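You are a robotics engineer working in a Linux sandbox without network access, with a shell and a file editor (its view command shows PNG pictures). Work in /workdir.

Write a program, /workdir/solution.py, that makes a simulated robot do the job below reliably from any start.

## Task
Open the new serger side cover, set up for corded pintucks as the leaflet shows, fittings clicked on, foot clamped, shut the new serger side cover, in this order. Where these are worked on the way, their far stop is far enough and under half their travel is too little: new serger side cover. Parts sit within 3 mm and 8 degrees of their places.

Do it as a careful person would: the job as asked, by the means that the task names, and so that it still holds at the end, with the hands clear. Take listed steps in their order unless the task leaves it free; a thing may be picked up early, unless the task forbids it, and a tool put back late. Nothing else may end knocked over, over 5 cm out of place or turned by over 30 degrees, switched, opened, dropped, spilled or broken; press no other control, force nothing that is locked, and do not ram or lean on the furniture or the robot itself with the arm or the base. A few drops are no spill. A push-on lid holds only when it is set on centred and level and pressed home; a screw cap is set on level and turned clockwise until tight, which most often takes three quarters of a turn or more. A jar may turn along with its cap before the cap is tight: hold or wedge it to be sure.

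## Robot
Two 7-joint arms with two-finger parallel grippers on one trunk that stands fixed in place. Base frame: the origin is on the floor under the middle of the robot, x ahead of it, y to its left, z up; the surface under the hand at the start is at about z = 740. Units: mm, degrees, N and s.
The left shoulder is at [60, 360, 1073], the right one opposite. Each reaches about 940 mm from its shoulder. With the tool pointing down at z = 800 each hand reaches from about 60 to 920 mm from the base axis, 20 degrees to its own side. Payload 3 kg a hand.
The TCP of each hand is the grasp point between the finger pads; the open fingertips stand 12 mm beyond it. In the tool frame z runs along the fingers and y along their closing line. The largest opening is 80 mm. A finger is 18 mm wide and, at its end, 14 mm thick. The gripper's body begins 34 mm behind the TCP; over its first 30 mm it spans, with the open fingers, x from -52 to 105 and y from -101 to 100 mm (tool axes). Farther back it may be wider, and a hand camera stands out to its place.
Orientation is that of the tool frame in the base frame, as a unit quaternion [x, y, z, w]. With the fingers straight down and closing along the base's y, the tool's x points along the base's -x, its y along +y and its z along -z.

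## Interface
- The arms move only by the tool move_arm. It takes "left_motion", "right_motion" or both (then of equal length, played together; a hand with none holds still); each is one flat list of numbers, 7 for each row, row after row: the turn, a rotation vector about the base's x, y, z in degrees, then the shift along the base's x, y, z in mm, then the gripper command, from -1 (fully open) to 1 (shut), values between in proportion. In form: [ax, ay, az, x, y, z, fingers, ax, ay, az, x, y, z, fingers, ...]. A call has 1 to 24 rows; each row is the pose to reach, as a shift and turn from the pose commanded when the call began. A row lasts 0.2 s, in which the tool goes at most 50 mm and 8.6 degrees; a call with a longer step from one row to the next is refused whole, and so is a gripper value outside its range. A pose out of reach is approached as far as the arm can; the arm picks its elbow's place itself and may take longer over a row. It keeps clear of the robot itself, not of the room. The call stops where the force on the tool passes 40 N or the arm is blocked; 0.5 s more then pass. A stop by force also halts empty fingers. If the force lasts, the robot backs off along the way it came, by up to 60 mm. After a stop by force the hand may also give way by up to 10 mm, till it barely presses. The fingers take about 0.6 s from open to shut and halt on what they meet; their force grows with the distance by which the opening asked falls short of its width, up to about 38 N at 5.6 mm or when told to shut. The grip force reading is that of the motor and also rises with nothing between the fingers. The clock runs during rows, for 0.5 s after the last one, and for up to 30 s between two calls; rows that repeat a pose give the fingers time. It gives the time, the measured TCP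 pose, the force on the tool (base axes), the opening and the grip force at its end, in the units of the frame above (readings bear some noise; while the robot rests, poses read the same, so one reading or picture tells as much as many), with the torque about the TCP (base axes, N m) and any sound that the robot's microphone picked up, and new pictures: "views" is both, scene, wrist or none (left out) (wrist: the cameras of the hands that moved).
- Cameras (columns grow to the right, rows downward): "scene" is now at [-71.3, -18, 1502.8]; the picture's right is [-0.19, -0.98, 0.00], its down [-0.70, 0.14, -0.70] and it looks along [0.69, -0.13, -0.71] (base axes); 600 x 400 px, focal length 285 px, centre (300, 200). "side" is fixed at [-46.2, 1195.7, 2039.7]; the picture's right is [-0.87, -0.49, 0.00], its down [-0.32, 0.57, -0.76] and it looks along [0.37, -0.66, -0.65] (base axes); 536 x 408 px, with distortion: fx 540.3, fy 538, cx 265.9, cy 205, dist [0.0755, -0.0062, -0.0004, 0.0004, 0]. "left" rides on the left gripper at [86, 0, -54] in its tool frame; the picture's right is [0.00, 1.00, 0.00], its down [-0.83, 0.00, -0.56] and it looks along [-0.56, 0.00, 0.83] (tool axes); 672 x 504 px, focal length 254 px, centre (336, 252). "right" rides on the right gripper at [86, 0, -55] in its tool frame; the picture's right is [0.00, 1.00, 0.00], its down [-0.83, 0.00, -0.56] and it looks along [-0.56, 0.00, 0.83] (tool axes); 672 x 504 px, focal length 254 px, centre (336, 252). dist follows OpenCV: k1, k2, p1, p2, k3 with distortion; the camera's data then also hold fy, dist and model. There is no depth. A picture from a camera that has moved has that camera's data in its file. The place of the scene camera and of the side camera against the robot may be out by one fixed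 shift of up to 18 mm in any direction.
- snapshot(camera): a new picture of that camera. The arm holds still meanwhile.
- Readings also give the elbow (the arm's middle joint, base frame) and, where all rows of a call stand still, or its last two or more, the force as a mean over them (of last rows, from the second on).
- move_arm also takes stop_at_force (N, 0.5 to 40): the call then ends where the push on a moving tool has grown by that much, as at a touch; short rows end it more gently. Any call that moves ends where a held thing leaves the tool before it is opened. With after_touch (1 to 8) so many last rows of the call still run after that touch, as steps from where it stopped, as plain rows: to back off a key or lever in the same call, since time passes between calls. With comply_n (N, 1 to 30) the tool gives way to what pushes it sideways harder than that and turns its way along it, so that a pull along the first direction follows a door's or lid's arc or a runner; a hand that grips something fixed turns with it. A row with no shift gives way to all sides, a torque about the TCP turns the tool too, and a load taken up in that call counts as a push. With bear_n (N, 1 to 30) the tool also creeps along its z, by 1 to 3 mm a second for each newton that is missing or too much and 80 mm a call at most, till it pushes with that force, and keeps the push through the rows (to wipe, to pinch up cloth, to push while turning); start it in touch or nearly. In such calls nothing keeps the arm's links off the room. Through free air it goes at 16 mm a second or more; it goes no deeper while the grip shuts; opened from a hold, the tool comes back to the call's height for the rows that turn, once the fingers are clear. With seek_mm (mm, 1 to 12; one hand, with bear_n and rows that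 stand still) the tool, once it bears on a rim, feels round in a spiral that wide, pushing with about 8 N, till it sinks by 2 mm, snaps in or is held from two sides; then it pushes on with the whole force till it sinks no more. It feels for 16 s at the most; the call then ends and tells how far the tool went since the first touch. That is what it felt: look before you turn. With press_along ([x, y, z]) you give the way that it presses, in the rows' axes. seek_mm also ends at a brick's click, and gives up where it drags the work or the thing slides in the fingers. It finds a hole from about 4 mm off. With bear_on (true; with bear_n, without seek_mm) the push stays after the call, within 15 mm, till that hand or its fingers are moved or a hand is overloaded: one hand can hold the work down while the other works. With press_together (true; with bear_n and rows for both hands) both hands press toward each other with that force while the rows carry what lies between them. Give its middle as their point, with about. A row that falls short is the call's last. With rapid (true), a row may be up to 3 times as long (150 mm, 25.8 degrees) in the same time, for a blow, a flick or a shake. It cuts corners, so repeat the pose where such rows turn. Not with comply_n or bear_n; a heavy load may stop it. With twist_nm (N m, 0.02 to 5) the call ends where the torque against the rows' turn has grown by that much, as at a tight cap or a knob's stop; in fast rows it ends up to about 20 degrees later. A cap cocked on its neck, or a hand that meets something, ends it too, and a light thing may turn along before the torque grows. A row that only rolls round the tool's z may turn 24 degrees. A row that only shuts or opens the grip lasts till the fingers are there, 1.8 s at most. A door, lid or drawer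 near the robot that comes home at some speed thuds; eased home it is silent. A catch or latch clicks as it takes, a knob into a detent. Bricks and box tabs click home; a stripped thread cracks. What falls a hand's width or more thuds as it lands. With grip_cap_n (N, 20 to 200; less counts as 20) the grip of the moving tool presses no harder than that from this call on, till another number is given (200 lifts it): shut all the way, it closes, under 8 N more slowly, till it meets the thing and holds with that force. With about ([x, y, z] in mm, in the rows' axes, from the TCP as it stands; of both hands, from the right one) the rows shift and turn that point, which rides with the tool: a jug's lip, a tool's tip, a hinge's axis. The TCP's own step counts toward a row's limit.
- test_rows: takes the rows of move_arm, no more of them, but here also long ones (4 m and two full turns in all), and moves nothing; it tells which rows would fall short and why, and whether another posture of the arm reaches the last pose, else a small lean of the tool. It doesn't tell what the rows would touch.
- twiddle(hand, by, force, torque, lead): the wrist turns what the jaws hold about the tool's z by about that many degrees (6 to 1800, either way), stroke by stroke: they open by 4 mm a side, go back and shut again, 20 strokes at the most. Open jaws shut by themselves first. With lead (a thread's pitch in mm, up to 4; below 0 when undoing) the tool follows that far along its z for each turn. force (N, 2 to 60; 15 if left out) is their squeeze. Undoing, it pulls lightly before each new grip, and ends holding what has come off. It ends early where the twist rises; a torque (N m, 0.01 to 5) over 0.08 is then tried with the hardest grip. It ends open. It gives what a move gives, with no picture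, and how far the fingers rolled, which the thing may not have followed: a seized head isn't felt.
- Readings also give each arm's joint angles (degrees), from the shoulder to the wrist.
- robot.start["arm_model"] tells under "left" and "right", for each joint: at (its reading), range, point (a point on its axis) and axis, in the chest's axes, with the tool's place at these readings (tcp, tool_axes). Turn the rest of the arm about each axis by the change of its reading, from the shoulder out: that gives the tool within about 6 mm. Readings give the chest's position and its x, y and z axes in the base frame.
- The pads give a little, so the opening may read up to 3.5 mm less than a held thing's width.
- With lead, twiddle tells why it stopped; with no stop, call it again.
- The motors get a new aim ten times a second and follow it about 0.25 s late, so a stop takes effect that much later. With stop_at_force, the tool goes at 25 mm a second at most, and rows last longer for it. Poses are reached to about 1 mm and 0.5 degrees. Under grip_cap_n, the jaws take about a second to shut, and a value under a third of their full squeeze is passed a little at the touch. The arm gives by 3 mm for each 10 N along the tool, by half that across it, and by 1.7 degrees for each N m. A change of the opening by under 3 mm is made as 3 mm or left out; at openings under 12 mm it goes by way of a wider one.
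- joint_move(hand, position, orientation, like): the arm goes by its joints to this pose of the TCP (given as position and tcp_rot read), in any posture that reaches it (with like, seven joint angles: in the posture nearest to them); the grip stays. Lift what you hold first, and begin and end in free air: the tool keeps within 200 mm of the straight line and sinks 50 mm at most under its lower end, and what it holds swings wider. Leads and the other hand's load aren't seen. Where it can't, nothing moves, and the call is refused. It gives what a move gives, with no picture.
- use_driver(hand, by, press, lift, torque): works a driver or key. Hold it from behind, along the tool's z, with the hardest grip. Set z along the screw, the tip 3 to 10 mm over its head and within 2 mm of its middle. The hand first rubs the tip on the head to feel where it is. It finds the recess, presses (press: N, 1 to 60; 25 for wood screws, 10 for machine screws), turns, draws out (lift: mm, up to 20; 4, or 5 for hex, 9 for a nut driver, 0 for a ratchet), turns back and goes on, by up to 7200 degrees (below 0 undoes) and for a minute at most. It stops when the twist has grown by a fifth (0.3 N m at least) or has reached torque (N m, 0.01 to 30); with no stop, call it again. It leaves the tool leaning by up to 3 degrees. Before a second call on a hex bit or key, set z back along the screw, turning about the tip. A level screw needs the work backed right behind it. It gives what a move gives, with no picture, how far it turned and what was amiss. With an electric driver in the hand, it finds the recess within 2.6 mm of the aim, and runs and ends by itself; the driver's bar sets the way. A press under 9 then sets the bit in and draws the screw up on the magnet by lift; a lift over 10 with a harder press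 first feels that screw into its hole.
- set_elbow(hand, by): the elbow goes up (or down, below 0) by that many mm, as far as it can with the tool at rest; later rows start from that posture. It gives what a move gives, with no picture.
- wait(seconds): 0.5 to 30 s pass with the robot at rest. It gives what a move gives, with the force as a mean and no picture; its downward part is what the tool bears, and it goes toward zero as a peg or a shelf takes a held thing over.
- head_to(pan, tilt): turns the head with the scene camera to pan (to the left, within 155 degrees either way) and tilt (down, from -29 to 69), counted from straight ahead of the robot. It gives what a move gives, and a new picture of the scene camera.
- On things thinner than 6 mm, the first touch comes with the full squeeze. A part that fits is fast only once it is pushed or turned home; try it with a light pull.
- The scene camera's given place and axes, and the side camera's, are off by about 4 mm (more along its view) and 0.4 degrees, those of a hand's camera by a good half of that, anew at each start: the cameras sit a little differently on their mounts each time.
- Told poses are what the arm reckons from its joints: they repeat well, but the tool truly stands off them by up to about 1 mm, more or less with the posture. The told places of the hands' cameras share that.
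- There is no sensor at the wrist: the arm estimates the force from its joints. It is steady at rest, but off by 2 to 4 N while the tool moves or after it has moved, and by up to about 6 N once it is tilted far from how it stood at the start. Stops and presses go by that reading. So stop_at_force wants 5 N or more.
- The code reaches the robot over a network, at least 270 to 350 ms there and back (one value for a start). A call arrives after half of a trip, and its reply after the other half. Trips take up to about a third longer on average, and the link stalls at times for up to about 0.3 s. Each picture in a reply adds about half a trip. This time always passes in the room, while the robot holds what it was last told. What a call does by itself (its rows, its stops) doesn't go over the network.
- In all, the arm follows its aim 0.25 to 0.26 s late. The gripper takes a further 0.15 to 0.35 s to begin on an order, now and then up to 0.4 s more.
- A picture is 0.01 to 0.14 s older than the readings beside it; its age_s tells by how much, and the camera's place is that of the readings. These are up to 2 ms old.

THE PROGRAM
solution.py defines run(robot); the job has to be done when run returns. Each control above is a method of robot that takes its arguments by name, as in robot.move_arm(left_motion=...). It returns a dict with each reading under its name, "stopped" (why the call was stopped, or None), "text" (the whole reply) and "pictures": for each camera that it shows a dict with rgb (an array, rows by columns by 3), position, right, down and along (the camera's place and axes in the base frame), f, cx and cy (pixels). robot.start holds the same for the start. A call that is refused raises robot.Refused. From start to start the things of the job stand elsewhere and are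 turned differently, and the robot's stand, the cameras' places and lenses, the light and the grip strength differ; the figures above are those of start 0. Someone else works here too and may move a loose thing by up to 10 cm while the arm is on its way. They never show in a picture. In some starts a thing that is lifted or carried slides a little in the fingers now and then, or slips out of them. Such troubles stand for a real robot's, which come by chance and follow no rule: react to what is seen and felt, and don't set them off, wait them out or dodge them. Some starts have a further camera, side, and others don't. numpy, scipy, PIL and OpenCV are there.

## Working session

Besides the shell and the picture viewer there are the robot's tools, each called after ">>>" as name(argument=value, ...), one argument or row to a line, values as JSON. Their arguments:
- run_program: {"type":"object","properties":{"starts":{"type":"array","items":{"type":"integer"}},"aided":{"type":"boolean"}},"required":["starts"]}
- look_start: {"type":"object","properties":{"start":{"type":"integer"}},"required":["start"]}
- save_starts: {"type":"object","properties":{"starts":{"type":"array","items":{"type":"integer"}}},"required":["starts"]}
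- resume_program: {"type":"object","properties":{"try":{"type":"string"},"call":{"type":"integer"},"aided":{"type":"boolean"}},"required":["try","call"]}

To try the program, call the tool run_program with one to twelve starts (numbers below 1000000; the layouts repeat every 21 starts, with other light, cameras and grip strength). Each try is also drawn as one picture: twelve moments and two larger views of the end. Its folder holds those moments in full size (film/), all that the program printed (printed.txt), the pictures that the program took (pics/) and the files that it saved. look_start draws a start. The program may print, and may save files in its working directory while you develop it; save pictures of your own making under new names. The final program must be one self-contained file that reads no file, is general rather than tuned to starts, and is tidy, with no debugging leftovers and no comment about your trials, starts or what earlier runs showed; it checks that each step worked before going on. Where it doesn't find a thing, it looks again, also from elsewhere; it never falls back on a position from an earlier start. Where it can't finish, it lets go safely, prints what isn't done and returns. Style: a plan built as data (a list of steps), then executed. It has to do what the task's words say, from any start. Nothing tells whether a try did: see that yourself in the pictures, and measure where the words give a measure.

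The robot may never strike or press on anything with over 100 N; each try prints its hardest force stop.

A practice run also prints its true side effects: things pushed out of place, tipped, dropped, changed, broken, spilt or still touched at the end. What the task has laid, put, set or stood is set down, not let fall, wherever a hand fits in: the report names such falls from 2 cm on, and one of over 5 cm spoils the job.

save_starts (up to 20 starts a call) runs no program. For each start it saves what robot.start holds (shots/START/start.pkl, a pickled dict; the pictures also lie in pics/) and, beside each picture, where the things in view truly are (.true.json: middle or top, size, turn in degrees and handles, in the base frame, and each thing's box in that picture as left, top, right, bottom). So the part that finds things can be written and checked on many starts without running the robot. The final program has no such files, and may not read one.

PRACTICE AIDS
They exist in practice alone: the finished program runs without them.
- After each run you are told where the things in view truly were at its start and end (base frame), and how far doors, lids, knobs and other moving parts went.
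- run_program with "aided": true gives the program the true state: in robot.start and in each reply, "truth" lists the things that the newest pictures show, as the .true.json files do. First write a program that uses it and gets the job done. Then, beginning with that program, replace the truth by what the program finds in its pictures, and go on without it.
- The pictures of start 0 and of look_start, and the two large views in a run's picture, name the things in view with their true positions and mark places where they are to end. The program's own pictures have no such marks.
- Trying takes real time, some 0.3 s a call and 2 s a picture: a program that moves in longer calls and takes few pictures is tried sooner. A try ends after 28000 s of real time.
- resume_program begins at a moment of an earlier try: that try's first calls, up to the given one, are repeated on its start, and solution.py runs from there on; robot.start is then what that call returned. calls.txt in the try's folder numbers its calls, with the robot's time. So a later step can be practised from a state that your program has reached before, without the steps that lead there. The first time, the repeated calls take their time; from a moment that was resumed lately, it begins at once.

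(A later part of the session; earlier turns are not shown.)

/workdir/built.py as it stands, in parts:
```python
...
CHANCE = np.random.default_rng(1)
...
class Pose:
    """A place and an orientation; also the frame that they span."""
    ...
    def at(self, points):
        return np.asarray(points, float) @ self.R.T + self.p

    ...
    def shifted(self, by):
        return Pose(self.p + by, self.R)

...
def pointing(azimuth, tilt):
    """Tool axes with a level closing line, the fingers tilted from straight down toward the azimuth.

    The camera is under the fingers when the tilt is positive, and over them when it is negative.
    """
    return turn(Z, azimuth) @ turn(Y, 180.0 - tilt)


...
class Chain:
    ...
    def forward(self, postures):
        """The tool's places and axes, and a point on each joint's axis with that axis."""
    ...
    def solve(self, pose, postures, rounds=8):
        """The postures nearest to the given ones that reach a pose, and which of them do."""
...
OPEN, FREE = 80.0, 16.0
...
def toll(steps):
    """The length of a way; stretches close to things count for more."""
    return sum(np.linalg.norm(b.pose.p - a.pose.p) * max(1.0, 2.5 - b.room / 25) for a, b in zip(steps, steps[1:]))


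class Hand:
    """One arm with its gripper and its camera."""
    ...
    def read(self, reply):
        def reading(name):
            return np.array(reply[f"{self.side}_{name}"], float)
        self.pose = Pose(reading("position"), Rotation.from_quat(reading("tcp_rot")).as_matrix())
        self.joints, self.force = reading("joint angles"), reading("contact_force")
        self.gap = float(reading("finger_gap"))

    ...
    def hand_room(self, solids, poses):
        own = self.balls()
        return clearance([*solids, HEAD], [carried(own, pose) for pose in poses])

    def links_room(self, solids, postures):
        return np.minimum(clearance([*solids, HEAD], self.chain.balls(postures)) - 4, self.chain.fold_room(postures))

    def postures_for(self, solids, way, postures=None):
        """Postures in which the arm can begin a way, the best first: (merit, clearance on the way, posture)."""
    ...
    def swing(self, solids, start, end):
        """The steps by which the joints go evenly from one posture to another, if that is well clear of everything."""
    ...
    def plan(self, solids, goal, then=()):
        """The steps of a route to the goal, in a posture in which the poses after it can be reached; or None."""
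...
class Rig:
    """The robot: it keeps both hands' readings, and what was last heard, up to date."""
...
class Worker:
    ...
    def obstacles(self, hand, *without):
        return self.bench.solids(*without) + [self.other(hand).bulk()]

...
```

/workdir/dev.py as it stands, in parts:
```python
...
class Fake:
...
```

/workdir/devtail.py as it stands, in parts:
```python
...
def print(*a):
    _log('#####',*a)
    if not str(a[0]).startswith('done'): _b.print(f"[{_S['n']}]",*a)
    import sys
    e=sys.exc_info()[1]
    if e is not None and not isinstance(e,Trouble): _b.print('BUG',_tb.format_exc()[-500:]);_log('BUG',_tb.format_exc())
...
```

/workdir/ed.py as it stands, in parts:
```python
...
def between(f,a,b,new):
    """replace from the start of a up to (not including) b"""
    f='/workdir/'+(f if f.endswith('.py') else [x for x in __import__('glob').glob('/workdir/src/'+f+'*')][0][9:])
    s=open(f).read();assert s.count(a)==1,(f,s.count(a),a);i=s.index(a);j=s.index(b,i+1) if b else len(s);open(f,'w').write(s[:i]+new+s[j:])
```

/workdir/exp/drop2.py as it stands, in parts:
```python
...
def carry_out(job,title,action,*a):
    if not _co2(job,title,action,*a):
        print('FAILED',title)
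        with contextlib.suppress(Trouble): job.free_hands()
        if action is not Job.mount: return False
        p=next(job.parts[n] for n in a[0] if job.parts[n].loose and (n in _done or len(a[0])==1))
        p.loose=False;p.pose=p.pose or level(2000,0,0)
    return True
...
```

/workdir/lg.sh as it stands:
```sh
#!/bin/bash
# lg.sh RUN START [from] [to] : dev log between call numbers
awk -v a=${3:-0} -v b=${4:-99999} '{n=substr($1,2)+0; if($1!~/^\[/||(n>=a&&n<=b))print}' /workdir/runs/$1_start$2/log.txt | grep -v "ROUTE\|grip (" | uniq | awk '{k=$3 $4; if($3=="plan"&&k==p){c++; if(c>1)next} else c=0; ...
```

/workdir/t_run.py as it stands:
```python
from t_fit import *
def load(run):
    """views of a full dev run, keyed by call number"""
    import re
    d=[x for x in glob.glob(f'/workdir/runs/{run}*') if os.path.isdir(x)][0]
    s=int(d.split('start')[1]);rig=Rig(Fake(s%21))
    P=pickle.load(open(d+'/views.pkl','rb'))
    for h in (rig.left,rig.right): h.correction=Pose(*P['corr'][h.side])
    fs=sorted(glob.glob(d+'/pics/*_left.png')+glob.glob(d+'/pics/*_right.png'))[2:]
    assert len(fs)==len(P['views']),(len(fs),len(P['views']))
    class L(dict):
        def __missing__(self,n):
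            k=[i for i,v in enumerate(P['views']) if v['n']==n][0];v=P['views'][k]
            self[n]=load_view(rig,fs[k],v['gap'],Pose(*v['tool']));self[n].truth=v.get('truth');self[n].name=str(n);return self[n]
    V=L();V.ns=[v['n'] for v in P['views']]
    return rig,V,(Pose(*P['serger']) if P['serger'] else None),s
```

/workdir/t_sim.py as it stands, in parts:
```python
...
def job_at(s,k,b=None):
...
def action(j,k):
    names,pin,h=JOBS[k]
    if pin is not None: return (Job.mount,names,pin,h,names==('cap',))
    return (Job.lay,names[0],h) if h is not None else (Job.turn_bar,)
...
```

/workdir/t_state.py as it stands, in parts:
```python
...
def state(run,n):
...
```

```bash
cd /workdir && cat t_choose.py t_state.py t_sim.py dev.py; ls runs/046_start0/*.b64 | head -30
```

```text
from t_fit import *
import time,built
from t_state import state,worst
def run_of(s): return sorted(glob.glob(f'runs/0[34]*_start{s}/state_*.b64'),key=lambda f:(f[5:8] not in('042','039','036','037'),f[5:8],-int(f.split('_')[-1][:-4])))
def bench_of(s):
    fs=run_of(s);last=fs[-1].split('/')[1];ns=sorted(int(f.split('_')[-1][:-4]) for f in fs if f.split('/')[1]==last)
    b=next(b for b in (state(last,n).bench for n in ns[1:]) if b.clutter)
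    for k,p in truth(s):
        if k in('foot',) and b.parts[k].pose is None: b.parts[k].pose=p
    return b
H=('holder 1','holder 2','holder 3')
JOBS=[(('foot',),None,FOOT_READY),(('guide',),None,GUIDE_READY),(H,1,DECK),(H,0,DECK),(H,2,DECK),(('yellow cone',),1,DECK+4),(('orange cone',),0,DECK+4),(('blue cone',),2,DECK+4),(('reel',),3,DECK),(('cap',),3,DECK+36),(('bar',),None,None)]
def targets(b,names,pin,h):
    if pin is not None:
        seat=b.seat(pin,h);return [seat]+[seat.raised(8),seat.raised(17)]*(names==H)
    if h is not None: return [Spot([b.serger@h],('bed','cover top'),12)]
    return [Spot([b.serger@level(*MAST,MAST_TOP-35,90+a)],('mast',),55,0.03*abs(a)) for a in range(-180,180,20)]
def tl(R): return math.copysign(math.degrees(math.acos(-R[2,2])),tilt_of(R))
def told(leg):
    _,p,a,c=leg;o=c.spot.offset
    return (f"{a.hand.side[0].upper()}{tl(a.pose.R):.0f}"+(f">{tl(c.pose.R):.0f}" if abs(tl(a.pose.R)-tl(c.pose.R))>1 else '')+f"({a.score:.0f}{'s'*(len(a.loaded)>1)},{c.score:.0f})"+(f'^{o.p[2]:.0f}' if o.p[2]>1 and o.R[2,2]>0.9999 else '')+(f'L{math.degrees(math.acos(o.R[2,2])):.0f}' if o.R[2,2]<0.9999 else '')).replace('(12,12)','')
def legs(rig,b,names,pin,h):
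    T=targets(b,names,pin,h);out=[];parts=[b.parts[n] for n in names if b.parts[n].loose]
    for rep in range(5):
        try: leg=Chooser(b,(rig.right,rig.left)).next_leg(parts,T)
        except Trouble as t: out.append('!!');break
        leg.part.pose=leg.leave.place;done=leg.leave.spot in T
        out.append(('ASIDE' if leg.part not in parts else '')+told(leg)+('' if done else '@'+leg.leave.spot.ground[0][0]+'u'*(not leg.part.pose.upright))+(f'a{leg.leave.spot.cost/.03:.0f}' if done and h is None else ''))
        if done: leg.part.loose=False;return '+'.join(out)
    parts[0].pose,parts[0].loose=T[0].poses[0],False
    return '+'.join(out)
if __name__=='__main__':
  for s in map(int,sys.argv[1:]):
    rig=Rig(Fake(s));b=bench_of(s);line=[];t0=time.time()
    for k,job in enumerate(JOBS):
        if k==2: b.cover=55;b.parts['foot'].pose=b.serger@FOOT_SEAT;b.parts['guide'].pose=b.serger@GUIDE_SEAT
        line.append(job[0][0][:3]+':'+legs(rig,b,*job))
    print(s,' '.join(line),f'{time.time()-t0:.0f}s',flush=True)
"""job=state('041_start12',30): offline job from a saved state"""
import sys,os,glob
sys.path.insert(0,'/workdir');os.chdir('/workdir')
from t_run import *
import built,pickle,zlib,base64
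def state(run,n):
    s=int(run.split('start')[1]);st=pickle.loads(zlib.decompress(base64.b64decode(open(f'runs/{run}/state_{n}.b64').read())))
    j=Job(Fake(s%21))
    def un(x):
        if type(x) is tuple and x and type(x[0]) is str and x[0] in('POSE','PART','HAND'): return Pose(*x[1:]) if x[0]=='POSE' else j.parts[x[1]] if x[0]=='PART' else getattr(j,x[1])
        if isinstance(x,dict): return {k:un(v) for k,v in x.items()}
        if type(x) in (list,tuple): return type(x)(un(v) for v in x)
        return x
    vars(j.bench).update(un(st['bench']));j.bench.bare=None if st['bare'] is None else st['bare']*1.0
    if len(st['heights']): j.bench.clutter=[Relief(grid(*REACH,10),st['heights']*1.0)];j.bench.clutter[0].heights=st['heights']
    for k,v in st['parts'].items(): vars(j.parts[k]).update(un(v))
    for h in (j.left,j.right):
        h.correction=un(st['hands'][h.side]['correction']);h.pose=h.aim=h.home;h.joints=h.rest
    return j
def worst(b,balls,*without):
    return sorted((round(float(clearance(v,balls,60.)),1),k) for k,v in b.things().items() if k not in without and v)[:3]
"""kinematic Monte Carlo of fallen parts: t_sim.py seed0 seed1 [names]"""
from t_choose import *
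import built
LOG=[]
def play(h,poses,**k):
    for P in sweep([h.aim,*poses],25,8)[1:]:
        r=h.chain.follow([P],h.joints)
        if not len(r): h.rig.halt='out of reach';h.aim=h.pose;LOG.append('REACH');return False
        h.joints=r[0,0];h.pose=h.aim=P
    h.rig.halt=None
    if h.opening>0: h.gap=h.opening
    return True
def hop(h,s): h.joints=s.posture;h.pose=h.aim=s.pose;return True
def close_on(w,h,what,gap): h.opening=0;h.gap=gap
def touch(h,goal,*a): h.go(goal);return 0.0
Hand.play,Hand.hop,Hand.look,Hand.touch,Hand.press=play,hop,lambda h:None,touch,lambda h:True
Worker.close_on=close_on;Worker.review=lambda w,v:v;Bench.measure=lambda *a,**k:True;Hold.check=lambda h:None
Worker.inspect=lambda w,p:None;Worker.search=lambda w:None
Worker.set_down=lambda w,goal,*a:(w.hold.hand.go(goal),0.0)[1]
_nl=Chooser.next_leg
def nl(c,parts,T):
    leg=_nl(c,parts,T);LOG.append(('ASIDE' if leg.part not in parts else '')+told(leg)+('' if leg.leave.spot in T else '@'+leg.leave.spot.ground[0][0]+'u'*(not leg.leave.place.upright)));return leg
Chooser.next_leg=nl
def job_at(s,k,b=None):
    j=Job(Fake(s));b=j.bench=bench_of(s);j.parts=b.parts;j.first_views=[1]
    for h in (j.left,j.right): h.pose=h.aim=h.home;h.joints=h.rest
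    for i,(names,pin,h) in enumerate(JOBS[:k]):
        p=b.parts[names[i-2] if names==H else names[0]];p.pose=targets(b,names,pin,h)[0].poses[0];p.loose=i<2
    if k>=2:
        b.cover=55
        for n,q in (('foot',FOOT_SEAT),('guide',GUIDE_SEAT)): b.parts[n].pose=b.serger@q;b.parts[n].loose=False
    return j
def fall(j,k,rng):
    b=j.bench;names,pin,h=JOBS[k];p=b.parts[names[k-2] if names==H else names[0]];kind=p.kind
    a,c=p.middle(),targets(b,names,pin,h)[0].poses[0].p;solids=b.solids(p.name,'table')
    R=np.eye(3) if rng.random()<0.4 and kind is not BAR else kind.falls[rng.integers(len(kind.falls)) if rng.random()<0.5 else 0]
    aim=a+(c-a)*np.clip(rng.uniform(-0.2,1),0,1)
    for t in range(500):
        q=(aim+rng.normal(0,55+t/3,3))*(1,1,0);z=b.floor_at(q+1200*Z)
        if z>TABLE and (rng.random()<0.6 or b.floor_at(q+1200*Z+(15,15,0))!=z or b.floor_at(q+1200*Z-(15,15,0))!=z or kind is BAR): continue
        pose=kind.resting(turn(Z,rng.uniform(0,360))@R,q+z*Z)
        if q[0]>b.serger.p[0]-150 and clearance(solids,carried(kind.balls,pose.shifted(1.5*Z)))>0.5: break
    p.pose=pose;return p
def action(j,k):
    names,pin,h=JOBS[k]
    if pin is not None: return (Job.mount,names,pin,h,names==('cap',))
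    return (Job.lay,names[0],h) if h is not None else (Job.turn_bar,)
def case(seed,ks=None):
    rng=np.random.default_rng(seed);s=int(rng.integers(21));k=int(rng.choice(ks or range(11)));j=job_at(s,k);p=fall(j,k,rng)
    if JOBS[k][0]==H:
        for n in H:
            if n!=p.name: j.parts[n].loose=False
    return j,s,k,p
if __name__=='__main__':
    built.TRIES=3;built.print=lambda t:t.startswith('trouble') and LOG.append('{'+t.split(': ')[-1][:34]+'}')
    ks=[int(x) for x in sys.argv[2].split(',')] if sys.argv[2:] and sys.argv[2]!='-' else None
    for seed in eval(sys.argv[1]):
        j,s,k,p=case(seed,ks);LOG.clear();t=time.time();F=j.bench.serger
        head=f"{seed} s{s} {p.name} {np.round(F.local(p.middle())).astype(int).tolist()} L{math.degrees(math.acos(p.pose.R[2,2])):.0f}"
        ok=built.carry_out(j,'',*action(j,k))
        print('ok  ' if ok else 'FAIL',head,' '.join(x for i,x in enumerate(LOG) if x not in LOG[:i] or x[0]!='{'),f'{time.time()-t:.0f}s',flush=True)
import sys,glob,pickle,json
sys.path.insert(0,'/workdir')
def source(): return ''.join(open(f).read() for f in sorted(glob.glob('/workdir/src/*.py')))
import os
if open('/workdir/built.py').read()!=source():
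    open(f'/workdir/built.{os.getpid()}','w').write(source());os.replace(f'/workdir/built.{os.getpid()}','/workdir/built.py')
from built import *
class Fake:
    class Refused(Exception):pass
    def __init__(s,n): s.start=pickle.load(open(f'/workdir/shots/{n}/start.pkl','rb'))
def things(s):
    th={}
    for f in sorted(glob.glob(f'/workdir/shots/{s}/pics/*.true.json')):
        for t in json.load(open(f))['things']: th.setdefault((t['name'],tuple(t['centre'])),t)
    return list(th.values())
def true_frame(s):
    p=[t for t in things(s) if 'side cover' in t['name']][0]['pivot'];return level(p[0],p[1],0,20)
import os
from PIL import Image
def picture(png):
    c=json.load(open(png[:-4]+'.json'));c['rgb']=np.array(Image.open(png).convert('RGB'));return c
def load_view(rig,png,gap=80,tool=None):
    h=rig.left if png.endswith('left.png') else rig.right
    c=picture(png);h.gap=gap
    cam=Pose(c['position'],Rotation.from_matrix(np.array([c[n] for n in ('right','down','along')]).T).as_matrix())
    h.pose=tool or cam@HAND_CAMERA.inverse()
    v=View(h,c);v.name=os.path.basename(png)[:-4];return v
def survey_views(run,n=12):
    s=int(run.split('start')[1]);rig=Rig(Fake(s%21))
    fs=sorted(glob.glob(f'/workdir/runs/{run}/pics/*_left.png')+glob.glob(f'/workdir/runs/{run}/pics/*_right.png'))[:n]
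    P=pickle.load(open(f'/workdir/runs/{run}/poses.pkl','rb'))
    return rig,[load_view(rig,f,p[3],Pose(p[1],p[2])) for f,p in zip(fs[2:],P)],s%21
def show(c): return np.round(np.r_[c.p,rotation_vector(c.R)],2)
def tilt_of(R): return math.degrees(math.atan2(-R[2, 0], -R[2, 2]))
Hand.azimuth=lambda self,R: self.middle + wrapped(heading(R[:, 1]) - 90.0 - self.middle)
runs/046_start0/state_0.b64
runs/046_start0/state_1023.b64
runs/046_start0/state_105.b64
runs/046_start0/state_125.b64
runs/046_start0/state_226.b64
runs/046_start0/state_272.b64
runs/046_start0/state_288.b64
runs/046_start0/state_30.b64
runs/046_start0/state_355.b64
runs/046_start0/state_40.b64
runs/046_start0/state_439.b64
runs/046_start0/state_45.b64
runs/046_start0/state_460.b64
runs/046_start0/state_471.b64
runs/046_start0/state_555.b64
runs/046_start0/state_572.b64
runs/046_start0/state_633.b64
runs/046_start0/state_645.b64
runs/046_start0/state_703.b64
runs/046_start0/state_766.b64
runs/046_start0/state_781.b64
runs/046_start0/state_863.b64
runs/046_start0/state_943.b64
```

```bash
cd /workdir && export OMP_NUM_THREADS=1 && grep -h "None [0-9.]*s \[" runs/04[3-6]*/log.txt | awk '{for(i=1;i<=NF;i++) if($i=="None"){t=$(i+1)+0; if(t>1.5) print}}' | cut -c1-170; grep -c "plan .*(" runs/04[3-6]*/log.txt | tr '\n' ' '
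cat > t_pl.py <<'E'
from t_state import *
import time,built
def full(run,n,side,q):
    j=state(run,n);st=pickle.loads(zlib.decompress(base64.b64decode(open(f'runs/{run}/state_{n}.b64').read())))
    h=getattr(j,side);d=st['hands'][side];h.pose=h.aim=Pose(*d['aim'][1:]);h.load=d['load'];h.opening=d['opening'];h.gap=st['hold']['gap'] if st['hold'] else d['opening']
    h.joints=h.chain.solve(h.pose,np.array([q],float))[0][0]
    return j,h
if __name__=='__main__':
    j,h=full('046_start0',40,'right',[-25,5,5,136,15,38,-87])
    F=j.bench.serger;goal=Pose(F.at((153.3,-258.3,1053.4)),pointing(-100,10));S=j.obstacles(h)
    for m,r,q in h.postures_for(S,[goal,goal.shifted(-70*Z)])[:8]: print(round(m,2),round(r),q.round())
    ac=Hand.across;sw=Hand.swing;n=[0,0]
    def s2(*a):
        o=sw(*a);n[bool(o)]+=1;return o
    def a2(s,so,outs,backs):
        n[:]=0,0;t=time.time();o=ac(s,so,outs,backs);print('across',[(len(x),round(x[-1].pose.p[2])) for x in outs],[(len(x),round(x[-1].pose.p[2]),x[-1].posture.round()) for x in backs],n,o and len(o),round(time.time()-t,1));return o
    Hand.swing,Hand.across=s2,a2
    for k in range(4): print(h.plan(S,goal,[goal.shifted(-70*Z)]) is not None)
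E
python t_pl.py
```

```text
[56 t140]   plan right [-70.4, -70.4, 881.5] az 20 tilt 35 None 1.6s [77.0, 63.0, -21.0, 64.0, -19.0, 61.0, 107.0]
[56 t140]   plan right [-106.9, -160.1, 894.6] az 60 tilt 35 None 2.0s [77.0, 63.0, -21.0, 64.0, -19.0, 61.0, 107.0]
[56 t140]   plan right [-106.9, -160.1, 894.6] az 60 tilt 35 None 2.0s [77.0, 63.0, -21.0, 64.0, -19.0, 61.0, 107.0]
[56 t140]   plan right [-106.9, -160.1, 894.6] az 60 tilt 35 None 2.1s [77.0, 63.0, -21.0, 64.0, -19.0, 61.0, 107.0]
[56 t140]   plan right [-106.9, -160.1, 894.6] az 60 tilt 35 None 2.1s [77.0, 63.0, -21.0, 64.0, -19.0, 61.0, 107.0]
[56 t140]   plan right [-106.9, -160.1, 894.6] az 60 tilt 35 None 2.1s [77.0, 63.0, -21.0, 64.0, -19.0, 61.0, 107.0]
[56 t140]   plan right [-106.9, -160.1, 894.6] az 60 tilt 35 None 2.0s [77.0, 63.0, -21.0, 64.0, -19.0, 61.0, 107.0]
[56 t140]   plan right [-106.9, -160.1, 894.6] az 60 tilt 35 None 2.0s [77.0, 63.0, -21.0, 64.0, -19.0, 61.0, 107.0]
[56 t140]   plan right [-106.9, -160.1, 894.6] az 60 tilt 35 None 2.0s [77.0, 63.0, -21.0, 64.0, -19.0, 61.0, 107.0]
[428 t907]   plan right [-14.1, -373.1, 1323.9] az 40 tilt 86 None 18.9s [3.0, 26.0, 1.0, 43.0, 32.0, 111.0, 96.0]
[62 t147]   plan left [193.9, 84.1, 836.5] az -10 tilt 0 None 9.8s [122.0, 20.0, -84.0, 146.0, -39.0, 17.0, 98.0]
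[62 t147]   plan left [172.6, 67.9, 836.5] az -55 tilt 0 None 3.4s [122.0, 20.0, -84.0, 146.0, -39.0, 17.0, 98.0]
[62 t147]   plan left [146.1, 71.4, 836.5] az -100 tilt 0 None 7.7s [122.0, 20.0, -84.0, 146.0, -39.0, 17.0, 98.0]
[62 t137]   plan left [-70.2, -70.4, 881.4] az 20 tilt 30 None 5.9s [-78.0, 53.0, 75.0, 160.0, -129.0, 47.0, 97.0]
[40 t104]   plan right [153.3, -258.3, 1053.4] az -100 tilt 10 None 16.6s [-25.0, 5.0, 5.0, 136.0, 15.0, 38.0, -87.0]
[105 t272]   plan right [-58.6, -397.5, 899.2] az 85 tilt 40 None 11.9s [50.0, 50.0, -50.0, 63.0, 27.0, 85.0, 107.0]
[105 t272]   plan right [-43.6, -365.5, 907.1] az 85 tilt 40 None 11.2s [50.0, 50.0, -50.0, 63.0, 27.0, 85.0, 107.0]
[105 t272]   plan right [-66.0, -413.5, 880.3] az 85 tilt 40 None 13.2s [50.0, 50.0, -50.0, 63.0, 27.0, 85.0, 107.0]
[105 t272]   plan right [-43.6, -365.5, 817.1] az 85 tilt 40 None 13.0s [50.0, 50.0, -50.0, 63.0, 27.0, 85.0, 107.0]
[105 t272]   plan right [-58.6, -397.5, 899.2] az 85 tilt 40 None 11.3s [50.0, 50.0, -50.0, 63.0, 27.0, 85.0, 107.0]
runs/043_start12/log.txt:0 runs/043_start2/log.txt:0 runs/044_start0/log.txt:0 runs/044_start1/log.txt:0 runs/044_start10/log.txt:0 runs/044_start14/log.txt:0 runs/044_start16/log.txt:0 runs/044_start2/log.txt:0 runs/044_start3/log.txt:0 runs/045_start24/log.txt:8 runs/045_start25/log.txt:6 runs/045_start26/log.txt:8 runs/045_start34/log.txt:3 runs/045_start36/log.txt:12 runs/045_start37/log.txt:9 runs/045_start38/log.txt:4 runs/045_start40/log.txt:12 runs/046_start0/log.txt:8 runs/046_start15/log.txt:9 runs/046_start5/log.txt:6 0.43 26 [ 52.  53. -57.  59.  33.  89. 106.]
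0.42 26 [ 51.  52. -55.  59.  31.  88. 106.]
0.42 25 [ 51.  52. -55.  59.  31.  88. 106.]
0.42 27 [ 53.  55. -61.  59.  36.  90. 105.]
0.42 25 [ 51.  52. -54.  59.  30.  88. 106.]
0.42 25 [ 50.  52. -54.  59.  30.  88. 107.]
0.42 24 [ 50.  51. -52.  60.  28.  88. 107.]
0.42 29 [ 54.  57. -64.  59.  39.  91. 103.]
across [(22, 1330), (23, 1330), (23, 1330)] [(3, 1063, array([ 37.,  62., -53.,  34.,  35.,  99., 110.])), (3, 1063, array([ 39.,  62., -53.,  34.,  35.,  99., 111.])), (5, 1101, array([ 43.,  57., -54.,  39.,  34., 101., 111.]))] [143, 33] 123 1.8
True
across [(22, 1330), (23, 1330), (23, 1330)] [(3, 1063, array([ 37.,  62., -53.,  34.,  35.,  99., 110.])), (3, 1063, array([ 39.,  62., -53.,  34.,  35.,  99., 111.])), (5, 1101, array([ 43.,  57., -54.,  39.,  34., 101., 111.]))] [322, 86] 132 3.8
True
across [(22, 1330), (23, 1330), (23, 1330)] [(3, 1063, array([ 37.,  62., -53.,  34.,  35.,  99., 110.])), (3, 1063, array([ 39.,  62., -53.,  34.,  35.,  99., 111.])), (5, 1101, array([ 43.,  57., -54.,  39.,  34., 101., 111.]))] [450, 121] 118 4.7
True
across [(22, 1330), (23, 1330), (23, 1330)] [(3, 1063, array([ 37.,  62., -53.,  34.,  35.,  99., 110.])), (3, 1063, array([ 39.,  62., -53.,  34.,  35.,  99., 111.])), (5, 1101, array([ 43.,  57., -54.,  39.,  34., 101., 111.]))] [264, 53] 129 3.6
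True
```

```bash
cd /workdir && export OMP_NUM_THREADS=1 && cat > t_plc.py <<'E'
"""collect hard route problems: t_plc.py 'range(..)' out.pkl"""
from t_sim import *
import pickle
PR=[];ac=Hand.across;sw=Hand.swing;n=[0];ALL=[]
def s2(*a): n[0]+=1;return sw(*a)
def a2(h,so,outs,backs):
    n[0]=0;o=ac(h,so,outs,backs);ALL.append(n[0])
    if n[0]>120 or o is None: PR.append((CUR[0],h.side,h.load,h.gap,h.opening,so,outs,backs,n[0],o is not None))
    return o
Hand.swing,Hand.across=s2,a2;CUR=[0]
built.TRIES=2;built.print=lambda t:None
for s in eval(sys.argv[1]):
    CUR[0]=s;j=job_at(s,2);t=time.time();k0=len(PR)
    ok=[built.carry_out(j,'',*action(j,k)) for k in range(2,11)]
    print(s,all(ok),[(p[-2],p[-1]) for p in PR[k0:]],round(time.time()-t),flush=True)
for p in PR:
    for x in p[5]:
        if isinstance(x,Relief): x.field=np.float32(x.field)
print(len(ALL),np.percentile(ALL,[50,75,90,95,99]))
pickle.dump(PR,open(sys.argv[2],'wb'))
E
(timeout 570 python t_plc.py '[0,1,2,3,4,5,6,7,8,9]' /tmp/pr0.pkl > /tmp/o0 2>&1 &  timeout 570 python t_plc.py '[10,11,12,13,14,15,16,17,18,19,20]' /tmp/pr1.pkl > /tmp/o1 2>&1; wait); cat /tmp/o0 /tmp/o1
```

```text
0 True [(556, True), (339, True), (184, True), (600, False), (600, False), (600, False), (601, False), (600, False), (600, False), (582, True), (129, True), (494, True), (145, True), (131, True)] 72
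1 True [(378, True), (499, True), (286, True), (489, True)] 45
2 True [(203, True), (372, True), (239, True), (162, True), (451, True), (499, True), (186, True), (600, False), (600, False), (600, False)] 158
3 True [] 32
4 True [(332, True)] 37
5 True [(600, False), (409, True)] 59
6 True [(203, True)] 33
7 True [(600, False), (600, False), (289, True), (600, False), (288, True), (239, True), (600, False), (563, True), (213, True), (199, True), (220, True), (139, True)] 66
8 True [(312, True)] 43
10 True [(357, True)] 39
11 True [(153, True), (600, False), (557, True), (142, True), (309, True), (160, True), (125, True), (397, True), (131, True), (140, True)] 49
12 True [] 32
13 True [(187, True)] 87
14 True [(368, True), (532, True), (478, True), (129, True), (274, True)] 59
15 True [(571, True), (175, True), (600, False), (505, True), (293, True), (301, True), (545, True)] 67
16 True [(198, True)] 40
17 True [(375, True), (404, True), (600, False), (195, True), (519, True), (306, True), (286, True), (163, True)] 90
18 True [(422, True), (258, True), (205, True), (285, True), (230, True), (137, True)] 61
```

```bash
cd /workdir && export OMP_NUM_THREADS=1 && (timeout 570 python t_plc.py '[0,1,2,4,5,7]' /tmp/pr0.pkl > /tmp/o0 2>&1 &  timeout 570 python t_plc.py '[11,14,15,17,18,19]' /tmp/pr1.pkl > /tmp/o1 2>&1; wait); tail -n 3 /tmp/o0 /tmp/o1; ls -la /tmp/pr?.pkl
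```

```text
==> /tmp/o0 <==
5 True [(374, True)] 41
7 True [(600, False), (600, False), (576, True), (600, False), (600, False), (600, False), (290, True), (294, True), (326, True), (182, True), (173, True), (190, True)] 68
122 [ 30.5 230.  600.  600.  600. ]

==> /tmp/o1 <==
18 True [(408, True), (284, True), (226, True), (223, True), (162, True), (183, True)] 56
19 True [] 61
115 [ 34.   172.5  402.8  468.2  595.92]
-rw-r--r-- 1 agent agent 19572622 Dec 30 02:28 /tmp/pr0.pkl
-rw-r--r-- 1 agent agent 16407162 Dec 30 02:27 /tmp/pr1.pkl
```

```bash
cd /workdir && export OMP_NUM_THREADS=1 && cat > t_plb.py <<'E'
from t_run import *
import pickle,time,built
PR=pickle.load(open('/tmp/pr0.pkl','rb'))+pickle.load(open('/tmp/pr1.pkl','rb'))
RIG={}
def prob(p):
    s,side,load,gap,opening,so,outs,backs,n,ok=p
    if s not in RIG: RIG[s]=Rig(Fake(s))
    h=getattr(RIG[s],side);h.load,h.gap,h.opening=load,gap,opening
    return h,so,outs,backs
sw=Hand.swing;N=[0]
def s2(*a): N[0]+=1;return sw(*a)
Hand.swing=s2
def bench(f,sel=None):
    out=[]
    for i,p in enumerate(PR):
        if sel and i not in sel: continue
        h,so,outs,backs=prob(p);N[0]=0;t=time.process_time();r=f(h,so,outs,backs)
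        out.append((r is not None,N[0],time.process_time()-t,toll(r) if r else np.nan,max(x.pose.p[2] for x in r) if r else np.nan))
    o=np.array(out,float);print('solved',int(o[:,0].sum()),'of',len(o),'swings',round(o[:,1].mean()),'t',o[:,2].mean().round(1),'toll',np.nanmedian(o[:,3]).round(),'top',np.nanmedian(o[:,4]).round(),'fail',np.flatnonzero(o[:,0]==0).tolist(),flush=True);return o
if __name__=='__main__':
    for i,p in enumerate(PR):
        h,so,outs,backs=prob(p)
        print(i,p[0],p[1][0],len(p[2])>0,p[-2:],outs[0][0].posture.round().astype(int),[len(x) for x in outs],backs[0][0].posture.round().astype(int),[len(x) for x in backs])
E
python t_plb.py | head -60
```

```text
0 0 r True (556, True) [ -3   5 -17 136  18  38 -89] [22, 23, 23] [ 52  53 -57  59  33  89 106] [3, 3, 5]
1 0 r False (339, True) [ 53  54 -57  62  33  87 105] [4, 4, 6] [ -2   8  -5 134  17  34 -75] [23, 23, 23]
2 0 r True (184, True) [ -1   7  -5 134  16  36 -74] [22, 23, 23] [ 57  58 -64  55  40  93 109] [5, 4, 8]
3 0 r False (600, False) [ 59  58 -64  58  41  91 109] [6, 2, 5] [ -65   32   61  130   21   38 -110] [24, 25, 25]
4 0 r False (600, False) [ 59  58 -64  58  41  91 109] [6, 2, 5] [-80  58  74 129 -25  39 -78] [24, 25, 25]
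5 0 r False (600, False) [ 59  58 -64  58  41  91 109] [6, 2, 5] [-85  83  82 126 -55  54 -59] [24, 25, 25]
6 0 r False (601, False) [ 59  58 -64  58  41  91 109] [6, 2, 5] [ -62   32   63  130   22   35 -107] [24, 24, 24]
7 0 r False (600, False) [ 59  58 -64  58  41  91 109] [6, 2, 5] [-76  55  74 130 -21  35 -77] [24, 24, 24]
8 0 r False (600, False) [ 59  58 -64  58  41  91 109] [6, 2, 5] [-81  82  82 127 -56  51 -55] [24, 24, 24]
9 0 r False (582, True) [ 59  58 -64  58  41  91 109] [6, 2, 5] [ -65   35   59  129   18   37 -110] [25, 25, 25]
10 0 r True (129, True) [  0  22 -19 103   8  56 -77] [19, 17, 18] [ 19  36   1  62   0  82 -56] [6, 5, 8]
11 0 r True (494, True) [ -5  32  -3  85   2  63 -53] [15, 12, 13] [ 23  36   3  61  -2  83 -29] [6, 3, 9]
12 0 r False (145, True) [-10  21  -3  85  84 112 -18] [5, 5, 5] [  20  -25   11  132 -100   51   23] [3, 4, 4]
13 0 r False (131, True) [  21  -17   -8  124 -157   19   66] [5, 5, 5] [  84  -63  -58  135 -136   30   -3] [3, 4, 4]
14 1 r True (378, True) [  0   0 -20 142  16  36 -88] [22, 23, 23] [ 52  53 -57  59  33  89 106] [3, 3, 5]
15 1 r False (499, True) [ 53  54 -57  62  33  87 105] [4, 4, 6] [ 13  -5  -8 151  15  28 -63] [23, 23, 23]
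16 1 r True (286, True) [ 15  -6 -11 151  13  29 -61] [22, 23, 23] [ 58  58 -64  56  40  93 109] [6, 4, 8]
17 1 r False (489, True) [ 59  58 -64  58  41  91 109] [6, 2, 5] [-27  19  25 121   1  37 -60] [23, 23, 23]
18 2 r True (203, True) [  14    9  -15  133   85   21 -108] [22, 22, 22] [ 37  50 -14  52 -30  76  90] [3, 7, 9]
19 2 r False (372, True) [ 37  50 -14  52 -30  76  90] [3, 7, 2] [  7  19   2 115 -11  52 -49] [23, 23, 23]
20 2 r True (239, True) [  6  18   2 115 -11  53 -49] [22, 23, 23] [  11   50   29   53  -19   72 -197] [5, 3, 7]
21 2 r True (162, True) [ -6  19   1 114 -75  40 -68] [20, 20, 20] [ 32  49   1  48 -51  83 -86] [2, 6, 5]
22 2 r False (451, True) [ 32  49   1  50 -51  82 -84] [2, 3, 7] [  3  33  -2  83 -10  81 -31] [14, 12, 12]
23 2 r True (499, True) [  3  33  -2  82 -10  82 -31] [14, 11, 12] [ 45  51 -47  51  53  81 114] [4, 2, 5]
24 2 r False (186, True) [ 46  51 -47  53  53  79 113] [4, 2, 2] [  2  48   2  64  30  70 -97] [10, 5, 7]
25 2 r True (600, False) [  10   35   -8   99 -130   53   60] [19, 20, 20] [ 126  -58  -82  101    6    1 -153] [3, 4, 4]
26 2 r True (600, False) [  10   35   -8   99 -130   53   60] [19, 20, 20] [ 127  -65  -83  100  -30    2 -124] [3, 4, 4]
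27 2 r True (600, False) [  10   35   -8   99 -130   53   60] [19, 20, 20] [ 130  -77  -78   95  -64   11 -101] [3, 4, 4]
28 4 r False (200, True) [-18  39   3  58  81 134 -10] [5, 3, 5] [  26  -41  -14  141 -131   20   33] [3, 4, 4]
29 5 r True (374, True) [  14   15   -4  132 -136   63   68] [19, 20, 20] [ -13   27   14   71   81  109 -188] [3, 4, 4]
30 7 r True (600, False) [ -5  10 -13 130  18  40 -87] [22, 23, 23] [ 51  53 -57  59  33  89 106] [3, 3, 5]
31 7 r True (600, False) [ -5  10 -13 130  18  40 -87] [22, 23, 23] [ 37  43 -27  60   9  84 115] [3, 3, 5]
32 7 r True (576, True) [ -5  10 -13 130  18  40 -87] [22, 23, 23] [ 57  72 -91  57  66 102  97] [3, 3, 5]
33 7 r False (600, False) [ 58  74 -91  59  67 101  96] [4, 4, 6] [-33  23  33 117  -7  37 -48] [23, 23, 23]
34 7 r False (600, False) [ 58  74 -91  59  67 101  96] [4, 4, 6] [-65  48  70 114 -50  51 -21] [23, 23, 23]
35 7 r False (600, False) [ 58  74 -91  59  67 101  96] [4, 4, 6] [-71  84  92 111 -82  79 -10] [23, 23, 23]
36 7 r False (290, True) [ 58  74 -91  59  67 101  96] [4, 4, 6] [-33  24  33 117  -7  36 -47] [23, 24, 24]
37 7 r True (294, True) [-34  22  34 117  -7  38 -48] [22, 23, 23] [ 55  54 -56  56  33  91 112] [5, 8, 4]
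38 7 r False (326, True) [ 56  55 -56  58  33  89 111] [6, 2, 5] [  2   8  -5 134  17  34 -71] [23, 23, 23]
39 7 r True (182, True) [  3   7  -6 134  16  35 -71] [22, 23, 23] [-20  51  55  62 -30  86 -99] [7, 5, 7]
40 7 r True (173, True) [ -3  38  -1  76   1  66 -60] [12, 9, 10] [ 23  36   3  61  -2  83 -29] [6, 3, 9]
41 7 r False (190, True) [  21  -17   -8  124 -157   19   66] [5, 5, 5] [  87  -69  -64  130 -132   18  -16] [3, 4, 4]
42 11 r True (564, True) [ -6   8 -17 132  19  40 -92] [22, 23, 23] [ 51  53 -57  59  33  89 106] [3, 3, 5]
43 11 r False (456, True) [ 53  54 -58  61  34  87 105] [4, 4, 6] [ -9  12   6 129  13  35 -68] [23, 23, 23]
44 11 r False (280, True) [ 56  55 -56  58  33  89 111] [6, 2, 5] [-48   3  66 146  62  17 -95] [5, 6, 8]
45 11 r True (199, True) [ -2  28  -3  92   2  60 -61] [17, 14, 15] [ 23  36   3  61  -2  83 -30] [6, 3, 9]
46 11 r False (206, True) [ 23  36   3  63  -2  81 -30] [6, 3, 5] [-36  30  45 102 -25  59 -47] [19, 18, 18]
47 11 r False (214, True) [-14  37   3  62  83 121 -10] [5, 5, 5] [  15  -28   -1  132 -131   20   43] [3, 4, 4]
48 14 l True (492, True) [ 51  51   4  71 -14  29  17] [14, 14, 17] [ 17  48   9  54  24  76 -87] [6, 8, 2]
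49 14 r True (305, True) [   1   11   -4  124   76   43 -117] [20, 20, 20] [ 50  46 -23  56 -34  80  95] [2, 4, 7]
50 14 r False (499, True) [ 51  46 -23  58 -34  79  96] [2, 4, 8] [  1  30   2  93   9  52 -58] [17, 15, 16]
51 14 r True (301, True) [  1  29   2  92   9  53 -58] [17, 15, 15] [ 29  41   2  55   3  75 -30] [5, 3, 6]
52 14 r False (124, True) [ -5  39   2  58  85 113  -8] [3, 5, 5] [  98  -58  -61  129 -139   35    1] [3, 4, 4]
53 15 l True (281, True) [46 37  8 93 -7 31  2] [20, 23, 22] [ 21  45   6  57  15  72 -74] [6, 5, 2]
54 15 r True (127, True) [ 11  11   2 126  -1  42 -42] [22, 23, 23] [ -7  58  60  53 -47  89 -98] [2, 7, 4]
55 15 r True (446, True) [ -22   16    7  118   64   53 -119] [20, 20, 20] [ 50  47 -23  56 -34  80  95] [2, 4, 7]
56 15 r False (458, True) [ 51  47 -23  58 -34  79  96] [2, 4, 8] [  0  30   2  92   9  52 -59] [17, 15, 16]
57 15 r True (429, True) [  0  29   1  92   9  54 -59] [17, 14, 15] [ 29  42   2  54   3  75 -30] [5, 3, 6]
58 15 r False (259, True) [ -2  37   3  61  84 119 -10] [5, 4, 5] [ 48   6   7 101 -89  95  17] [3, 4, 4]
59 15 r False (307, True) [  39  -11  -18  118 -154   20   62] [5, 5, 5] [ -5   9  -3  97  90  91 -16] [3, 4, 4]
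```

```bash
cd /workdir && export OMP_NUM_THREADS=1 && cat > t_plv.py <<'E'
from t_plb import *
def make(count=300,sigma=25,pen=30,cap=600,mode='bal',power=1.0,near=0):
    def stopovers(self,solids,leaving,coming):
        ends=[np.array([way[-1].posture for way in ways]) for ways in (leaving,coming)]
        a,b=(e[CHANCE.integers(len(e),size=count)] for e in ends)
        if mode=='bal':
            k=count//4;a[:k],b[-k:]=self.rest,self.rest
        u=CHANCE.beta(power,power,(count,1))
        strewn=a+(b-a)*u+CHANCE.normal(0,sigma,(count,7))*CHANCE.random((count,1))
        strewn=np.clip(strewn,self.chain.low+8,self.chain.high-8)
        poses=self.chain.poses(strewn)
        rooms=np.minimum(self.links_room(solids,strewn),self.hand_room(solids,poses))
        return strewn[(rooms>1.5*FREE)&[pose.p[0]>300 and pose.p[2]<1400 and pose.R[2,2]<0.2 for pose in poses]]
    def across(self,solids,outs,backs):
        leaving, coming = ([steps[:k + 1] for steps in exits for k in np.flatnonzero([s.room > FREE for s in steps])[::3]] for exits in (outs, backs))
        gates = [way[-1].posture for way in leaving + coming]
        postures = np.vstack([gates, self.rest, stopovers(self,solids,leaving,coming)])
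        places, turned = self.chain.forward(postures)[0], postures * (2, 2, 2, 2, 0.6, 1, 0.6)
        efforts, source, swings = 60 + distance_matrix(turned, turned), len(postures), {}
        costs = np.pad(efforts + 1.4 * distance_matrix(places, places), (0, 2))
        costs[source, :len(leaving)] = [1 + toll(way) for way in leaving]
        costs[len(leaving):len(gates), source + 1] = [1 + toll(way) for way in coming]
        while len(swings) < cap:
            _, before = dijkstra(costs, indices=source, return_predecessors=True)
            path = [before[source + 1]]
            while path[0] >= 0 and before[path[0]] != source:
                path.insert(0, before[path[0]])
            if path[0] < 0: break
            pairs = list(zip(path, path[1:]))
            if all(pair in swings for pair in pairs):
                middle = [step for pair in pairs for step in swings[pair][1:]]
                return leaving[path[0]] + middle[:-1] + coming[path[-1] - len(leaving)][::-1]
            for a, b in sorted(set(pairs) - set(swings)):
                swings[a, b] = self.swing(solids, postures[a], postures[b])
                costs[a, b] = efforts[a, b] + toll(swings[a, b]) if swings[a, b] else 0
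                if near and not swings[a,b]:
                    w=near*np.outer(np.exp(-(efforts[a]-60)/80),np.exp(-(efforts[b]-60)/80));keep=np.zeros_like(w,bool)
                    for p in swings: keep[p]=True
                    costs[:-2,:-2]+=np.where(keep,0,w)
                for row in () if swings[a, b] or near else (costs[a], costs[:, b]):
                    row[row > 0] += pen
        return None
    return across
if __name__=='__main__':
    for a in sys.argv[1:]:
        print(a,end=' ');bench(Hand.across if a=='old' else eval(f'make({a})'),sel=set(range(0,len(PR),2)))
E
(timeout 570 python t_plv.py old "" "power=0.5" "power=0.5,pen=100" > /tmp/o0 2>&1 &  timeout 570 python t_plv.py "power=0.5,near=200" "power=0.5,near=600" "power=0.4,sigma=35,near=400" "power=0.4,sigma=35,near=400,count=600" > /tmp/o1 2>&1; wait); cat /tmp/o0 /tmp/o1
```

```text
old solved 33 of 37 swings 369 t 3.3 toll 765.0 top 1203.0 fail [2, 4, 7, 18]
 solved 37 of 37 swings 280 t 2.2 toll 767.0 top 1199.0 fail []
power=0.5 solved 35 of 37 swings 312 t 2.7 toll 763.0 top 1200.0 fail [3, 4]
power=0.5,pen=100 solved 37 of 37 swings 239 t 2.1 toll 823.0 top 1203.0 fail []
power=0.5,near=200 solved 36 of 37 swings 58 t 1.2 toll 916.0 top 1263.0 fail [13]
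power=0.5,near=600 solved 37 of 37 swings 31 t 0.6 toll 984.0 top 1285.0 fail []
power=0.4,sigma=35,near=400 solved 37 of 37 swings 40 t 0.9 toll 995.0 top 1259.0 fail []
power=0.4,sigma=35,near=400,count=600 solved 37 of 37 swings 41 t 1.1 toll 1023.0 top 1264.0 fail []
```

```bash
cd /workdir && export OMP_NUM_THREADS=1 && sed -i 's/,sel=set(range(0,len(PR),2)))/)/' t_plv.py && (timeout 570 python t_plv.py "near=60" "near=120" "near=250"  > /tmp/o0 2>&1 &  timeout 570 python t_plv.py "power=0.6,near=120" "near=120,sigma=35" "near=120,count=500" > /tmp/o1 2>&1; wait); cat /tmp/o0 /tmp/o1
```

```text
near=60 solved 74 of 74 swings 88 t 1.2 toll 866.0 top 1239.0 fail []
near=120 solved 74 of 74 swings 74 t 1.2 toll 932.0 top 1255.0 fail []
near=250 solved 74 of 74 swings 56 t 1.0 toll 941.0 top 1285.0 fail []
power=0.6,near=120 solved 73 of 74 swings 77 t 1.4 toll 899.0 top 1266.0 fail [26]
near=120,sigma=35 solved 74 of 74 swings 66 t 1.0 toll 915.0 top 1301.0 fail []
near=120,count=500 solved 74 of 74 swings 78 t 1.4 toll 940.0 top 1256.0 fail []
```

```bash
cd /workdir && export OMP_NUM_THREADS=1 && cat > /tmp/e.py <<'E'
import sys;sys.path.insert(0,'/workdir')
from ed import *
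between('d_','    def stopovers(self','        strewn = np.clip(strewn','''    def stopovers(self, solids, leaving, coming, count=320):
        """Postures in free air, strewn at random between two sets of postures and the posture of rest."""
        a, b = CHANCE.choice(leaving, count), CHANCE.choice(coming, count)
        a[::4], b[1::4] = self.rest, self.rest
        strewn = a + (b - a) * CHANCE.random((count, 1)) + CHANCE.normal(0, 25, (count, 7)) * CHANCE.random((count, 1))
''')
E
cat ed.py
```

```text
def sub(f,a,b):
    f='/workdir/'+(f if f.endswith('.py') else [x for x in __import__('glob').glob('/workdir/src/'+f+'*')][0][9:])
    s=open(f).read();assert s.count(a)==1,(f,s.count(a),a);open(f,'w').write(s.replace(a,b))
def between(f,a,b,new):
    """replace from the start of a up to (not including) b"""
    f='/workdir/'+(f if f.endswith('.py') else [x for x in __import__('glob').glob('/workdir/src/'+f+'*')][0][9:])
    s=open(f).read();assert s.count(a)==1,(f,s.count(a),a);i=s.index(a);j=s.index(b,i+1) if b else len(s);open(f,'w').write(s[:i]+new+s[j:])
```

```bash
cd /workdir && export OMP_NUM_THREADS=1 && cat >> /tmp/e.py <<'E'
sub('d_','''        where one fails, the others from and to its ends become less promising.''','''        where one fails, the untested ones that are like it become less promising.''')
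between('d_','        gates = [way[-1].posture for way in leaving + coming]','        while len(swings) < 600','''        gates = [[way[-1].posture for way in ways] for ways in (leaving, coming)]
        postures = np.vstack([*gates, self.rest, self.stopovers(solids, *gates)])
        places, turned = self.chain.forward(postures)[0], postures * (2, 2, 2, 2, 0.6, 1, 0.6)
        efforts, source, swings = distance_matrix(turned, turned), len(postures), {}
        costs, untested = np.pad(60 + efforts + 1.4 * distance_matrix(places, places), (0, 2)), np.ones_like(efforts)
        costs[source, :len(leaving)] = [1 + toll(way) for way in leaving]
        costs[len(leaving):len(leaving + coming), source + 1] = [1 + toll(way) for way in coming]
''')
between('d_','                swings[a, b] = self.swing(','        return None\n\n    def plan','''                swings[a, b], untested[a, b] = self.swing(solids, postures[a], postures[b]), 0
                costs[a, b] = 60 + efforts[a, b] + toll(swings[a, b]) if swings[a, b] else 0
                if not swings[a, b]:
                    costs[:source, :source] += 40 * untested * np.outer(*np.exp(-efforts[[a, b]] / 80))
''')
E
python /tmp/e.py && python t_plv.py old; ./lg.sh 046 5 225 245; ./lg.sh 046 5 505 530
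```

```text
old solved 73 of 74 swings 122 t 1.6 toll 855.0 top 1249.0 fail [25]
[228 t531]   look right [-201.7, -539.8, 882.1] az 190 tilt -0 gap 79.9
[228 t531]   candidates yellow cone 2 ['[-118.4, -509.4, 766.4] yaw 94.4 lean 94'] 2s
[228 t531]   find yellow cone True [-118.4, -509.4, 766.4] yaw 94.4 lean 94 2.4s
[228 t531]   move holder 1 right tilt -5 -100 az 190 210 room 9 11 [0.0, 0.0, 160.0] bed [-102.0, -156.0, 855.0] yaw 10.0 lean 0 offset 4.0 [-0.0, 10.0, 0.0] 1s
[231 t540]   look right [-91.1, -558.3, 917.0] az 190 tilt -4 gap 60.7
[233 t543]   look right [-91.4, -558.1, 822.0] az 190 tilt -4 gap 60.7
[233 t543]   measure approach holder 1 True [-89.5, -558.8, 767.8] yaw 165.6 lean 113 by [3.7, 0.3, 3.1] [0.73]
[233 t543]   measure approach holder 1 True [-89.2, -559.1, 768.3] yaw 162.0 lean 114 by [0.4, -0.2, 0.5] [0.67, 0.74]
[233 t543] ##### trouble: put a cone holder on the left pin: the holder 1 has moved
[233 t543]   move holder 1 right tilt 7 90 az 9 60 room 10 12 [0.0, 0.0, 160.0] bed [-102.0, -156.0, 855.0] yaw 40.0 lean 0 offset 11.8 [0.0, 30.0, 0.0] 1s
[238 t554]   look right [-87.9, -559.7, 920.2] az 9 tilt 7 gap 60.7
[240 t556]   look right [-87.8, -559.4, 825.4] az 9 tilt 7 gap 60.7
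[240 t556]   measure approach holder 1 True [-92.7, -558.2, 765.7] yaw 156.5 lean 107 by [-3.6, -0.3, -2.5] [1.0]
[240 t556]   measure approach holder 1 True [-92.7, -558.2, 765.7] yaw 152.7 lean 107 by [-0.1, -0.0, -0.0] [0.99, 1.0]
[240 t556] ##### trouble: put a cone holder on the left pin: the holder 1 has moved
[240 t556]   move holder 1 right tilt 6 90 az 8 45 room 10 12 [0.0, 0.0, 160.0] bed [-102.0, -156.0, 855.0] yaw 25.0 lean 0 offset 8.0 [0.0, 20.0, 0.0] 1s
[242 t560]   look right [-90.6, -558.8, 918.2] az 9 tilt 3 gap 60.7
[244 t563]   look right [-90.9, -558.3, 823.1] az 9 tilt 3 gap 60.7
[244 t563]   measure approach holder 1 True [-92.3, -558.4, 765.7] yaw 149.3 lean 107 by [0.5, -0.1, -0.1] [1.0]
[244 t563]   measure approach holder 1 True [-92.4, -558.4, 765.7] yaw 147.5 lean 107 by [-0.1, -0.0, 0.1] [0.98, 1.0]
[506 t1157]   look right [-297.9, -382.7, 819.3] az -62 tilt -30 gap 52.5
[506 t1157]   measure approach reel False [-302.0, -353.5, 761.8] yaw -177.1 lean 90 by [0.0, 0.0, 0.0] [0.66]
[511 t1168]   look right [-265.2, -378.7, 850.9] az 10 tilt 0 gap 79.5
[516 t1179]   look right [-319.1, -344.1, 851.0] az 145 tilt -0 gap 79.5
[516 t1179]   candidates reel 2 ['[-302.0, -353.4, 762.3] yaw 171.3 lean 90'] 3s
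[516 t1179]   find reel True [-302.0, -353.4, 762.3] yaw 171.3 lean 90 3.2s
[516 t1179] ##### trouble: put the cord reel on the front pin: the reel wasn't seen as expected
[516 t1179]   move reel right tilt 30 -60 az 118 165 room 12 12 [0.0, 0.0, 160.0] bed [-102.0, -156.0, 855.0] yaw -35.0 lean 0 offset 0.0 [0.0, 0.0, 0.0] 1s
[522 t1197]   look right [-297.7, -382.3, 915.1] az 118 tilt 30 gap 52.5
[524 t1200]   look right [-298.0, -382.4, 820.2] az 118 tilt 30 gap 52.5
[524 t1200]   measure approach reel True [-301.9, -353.9, 762.6] yaw 150.8 lean 91 by [0.2, -0.5, 0.3] [0.89]
[524 t1200]   measure approach reel True [-302.1, -353.7, 762.4] yaw 171.0 lean 91 by [-0.2, 0.1, -0.2] [0.82, 0.89]
[527 t1206]   touch short 0.9 [-297.4, -383.2, 765.3]
[528 t1208]   HOLD reel 41.1
```

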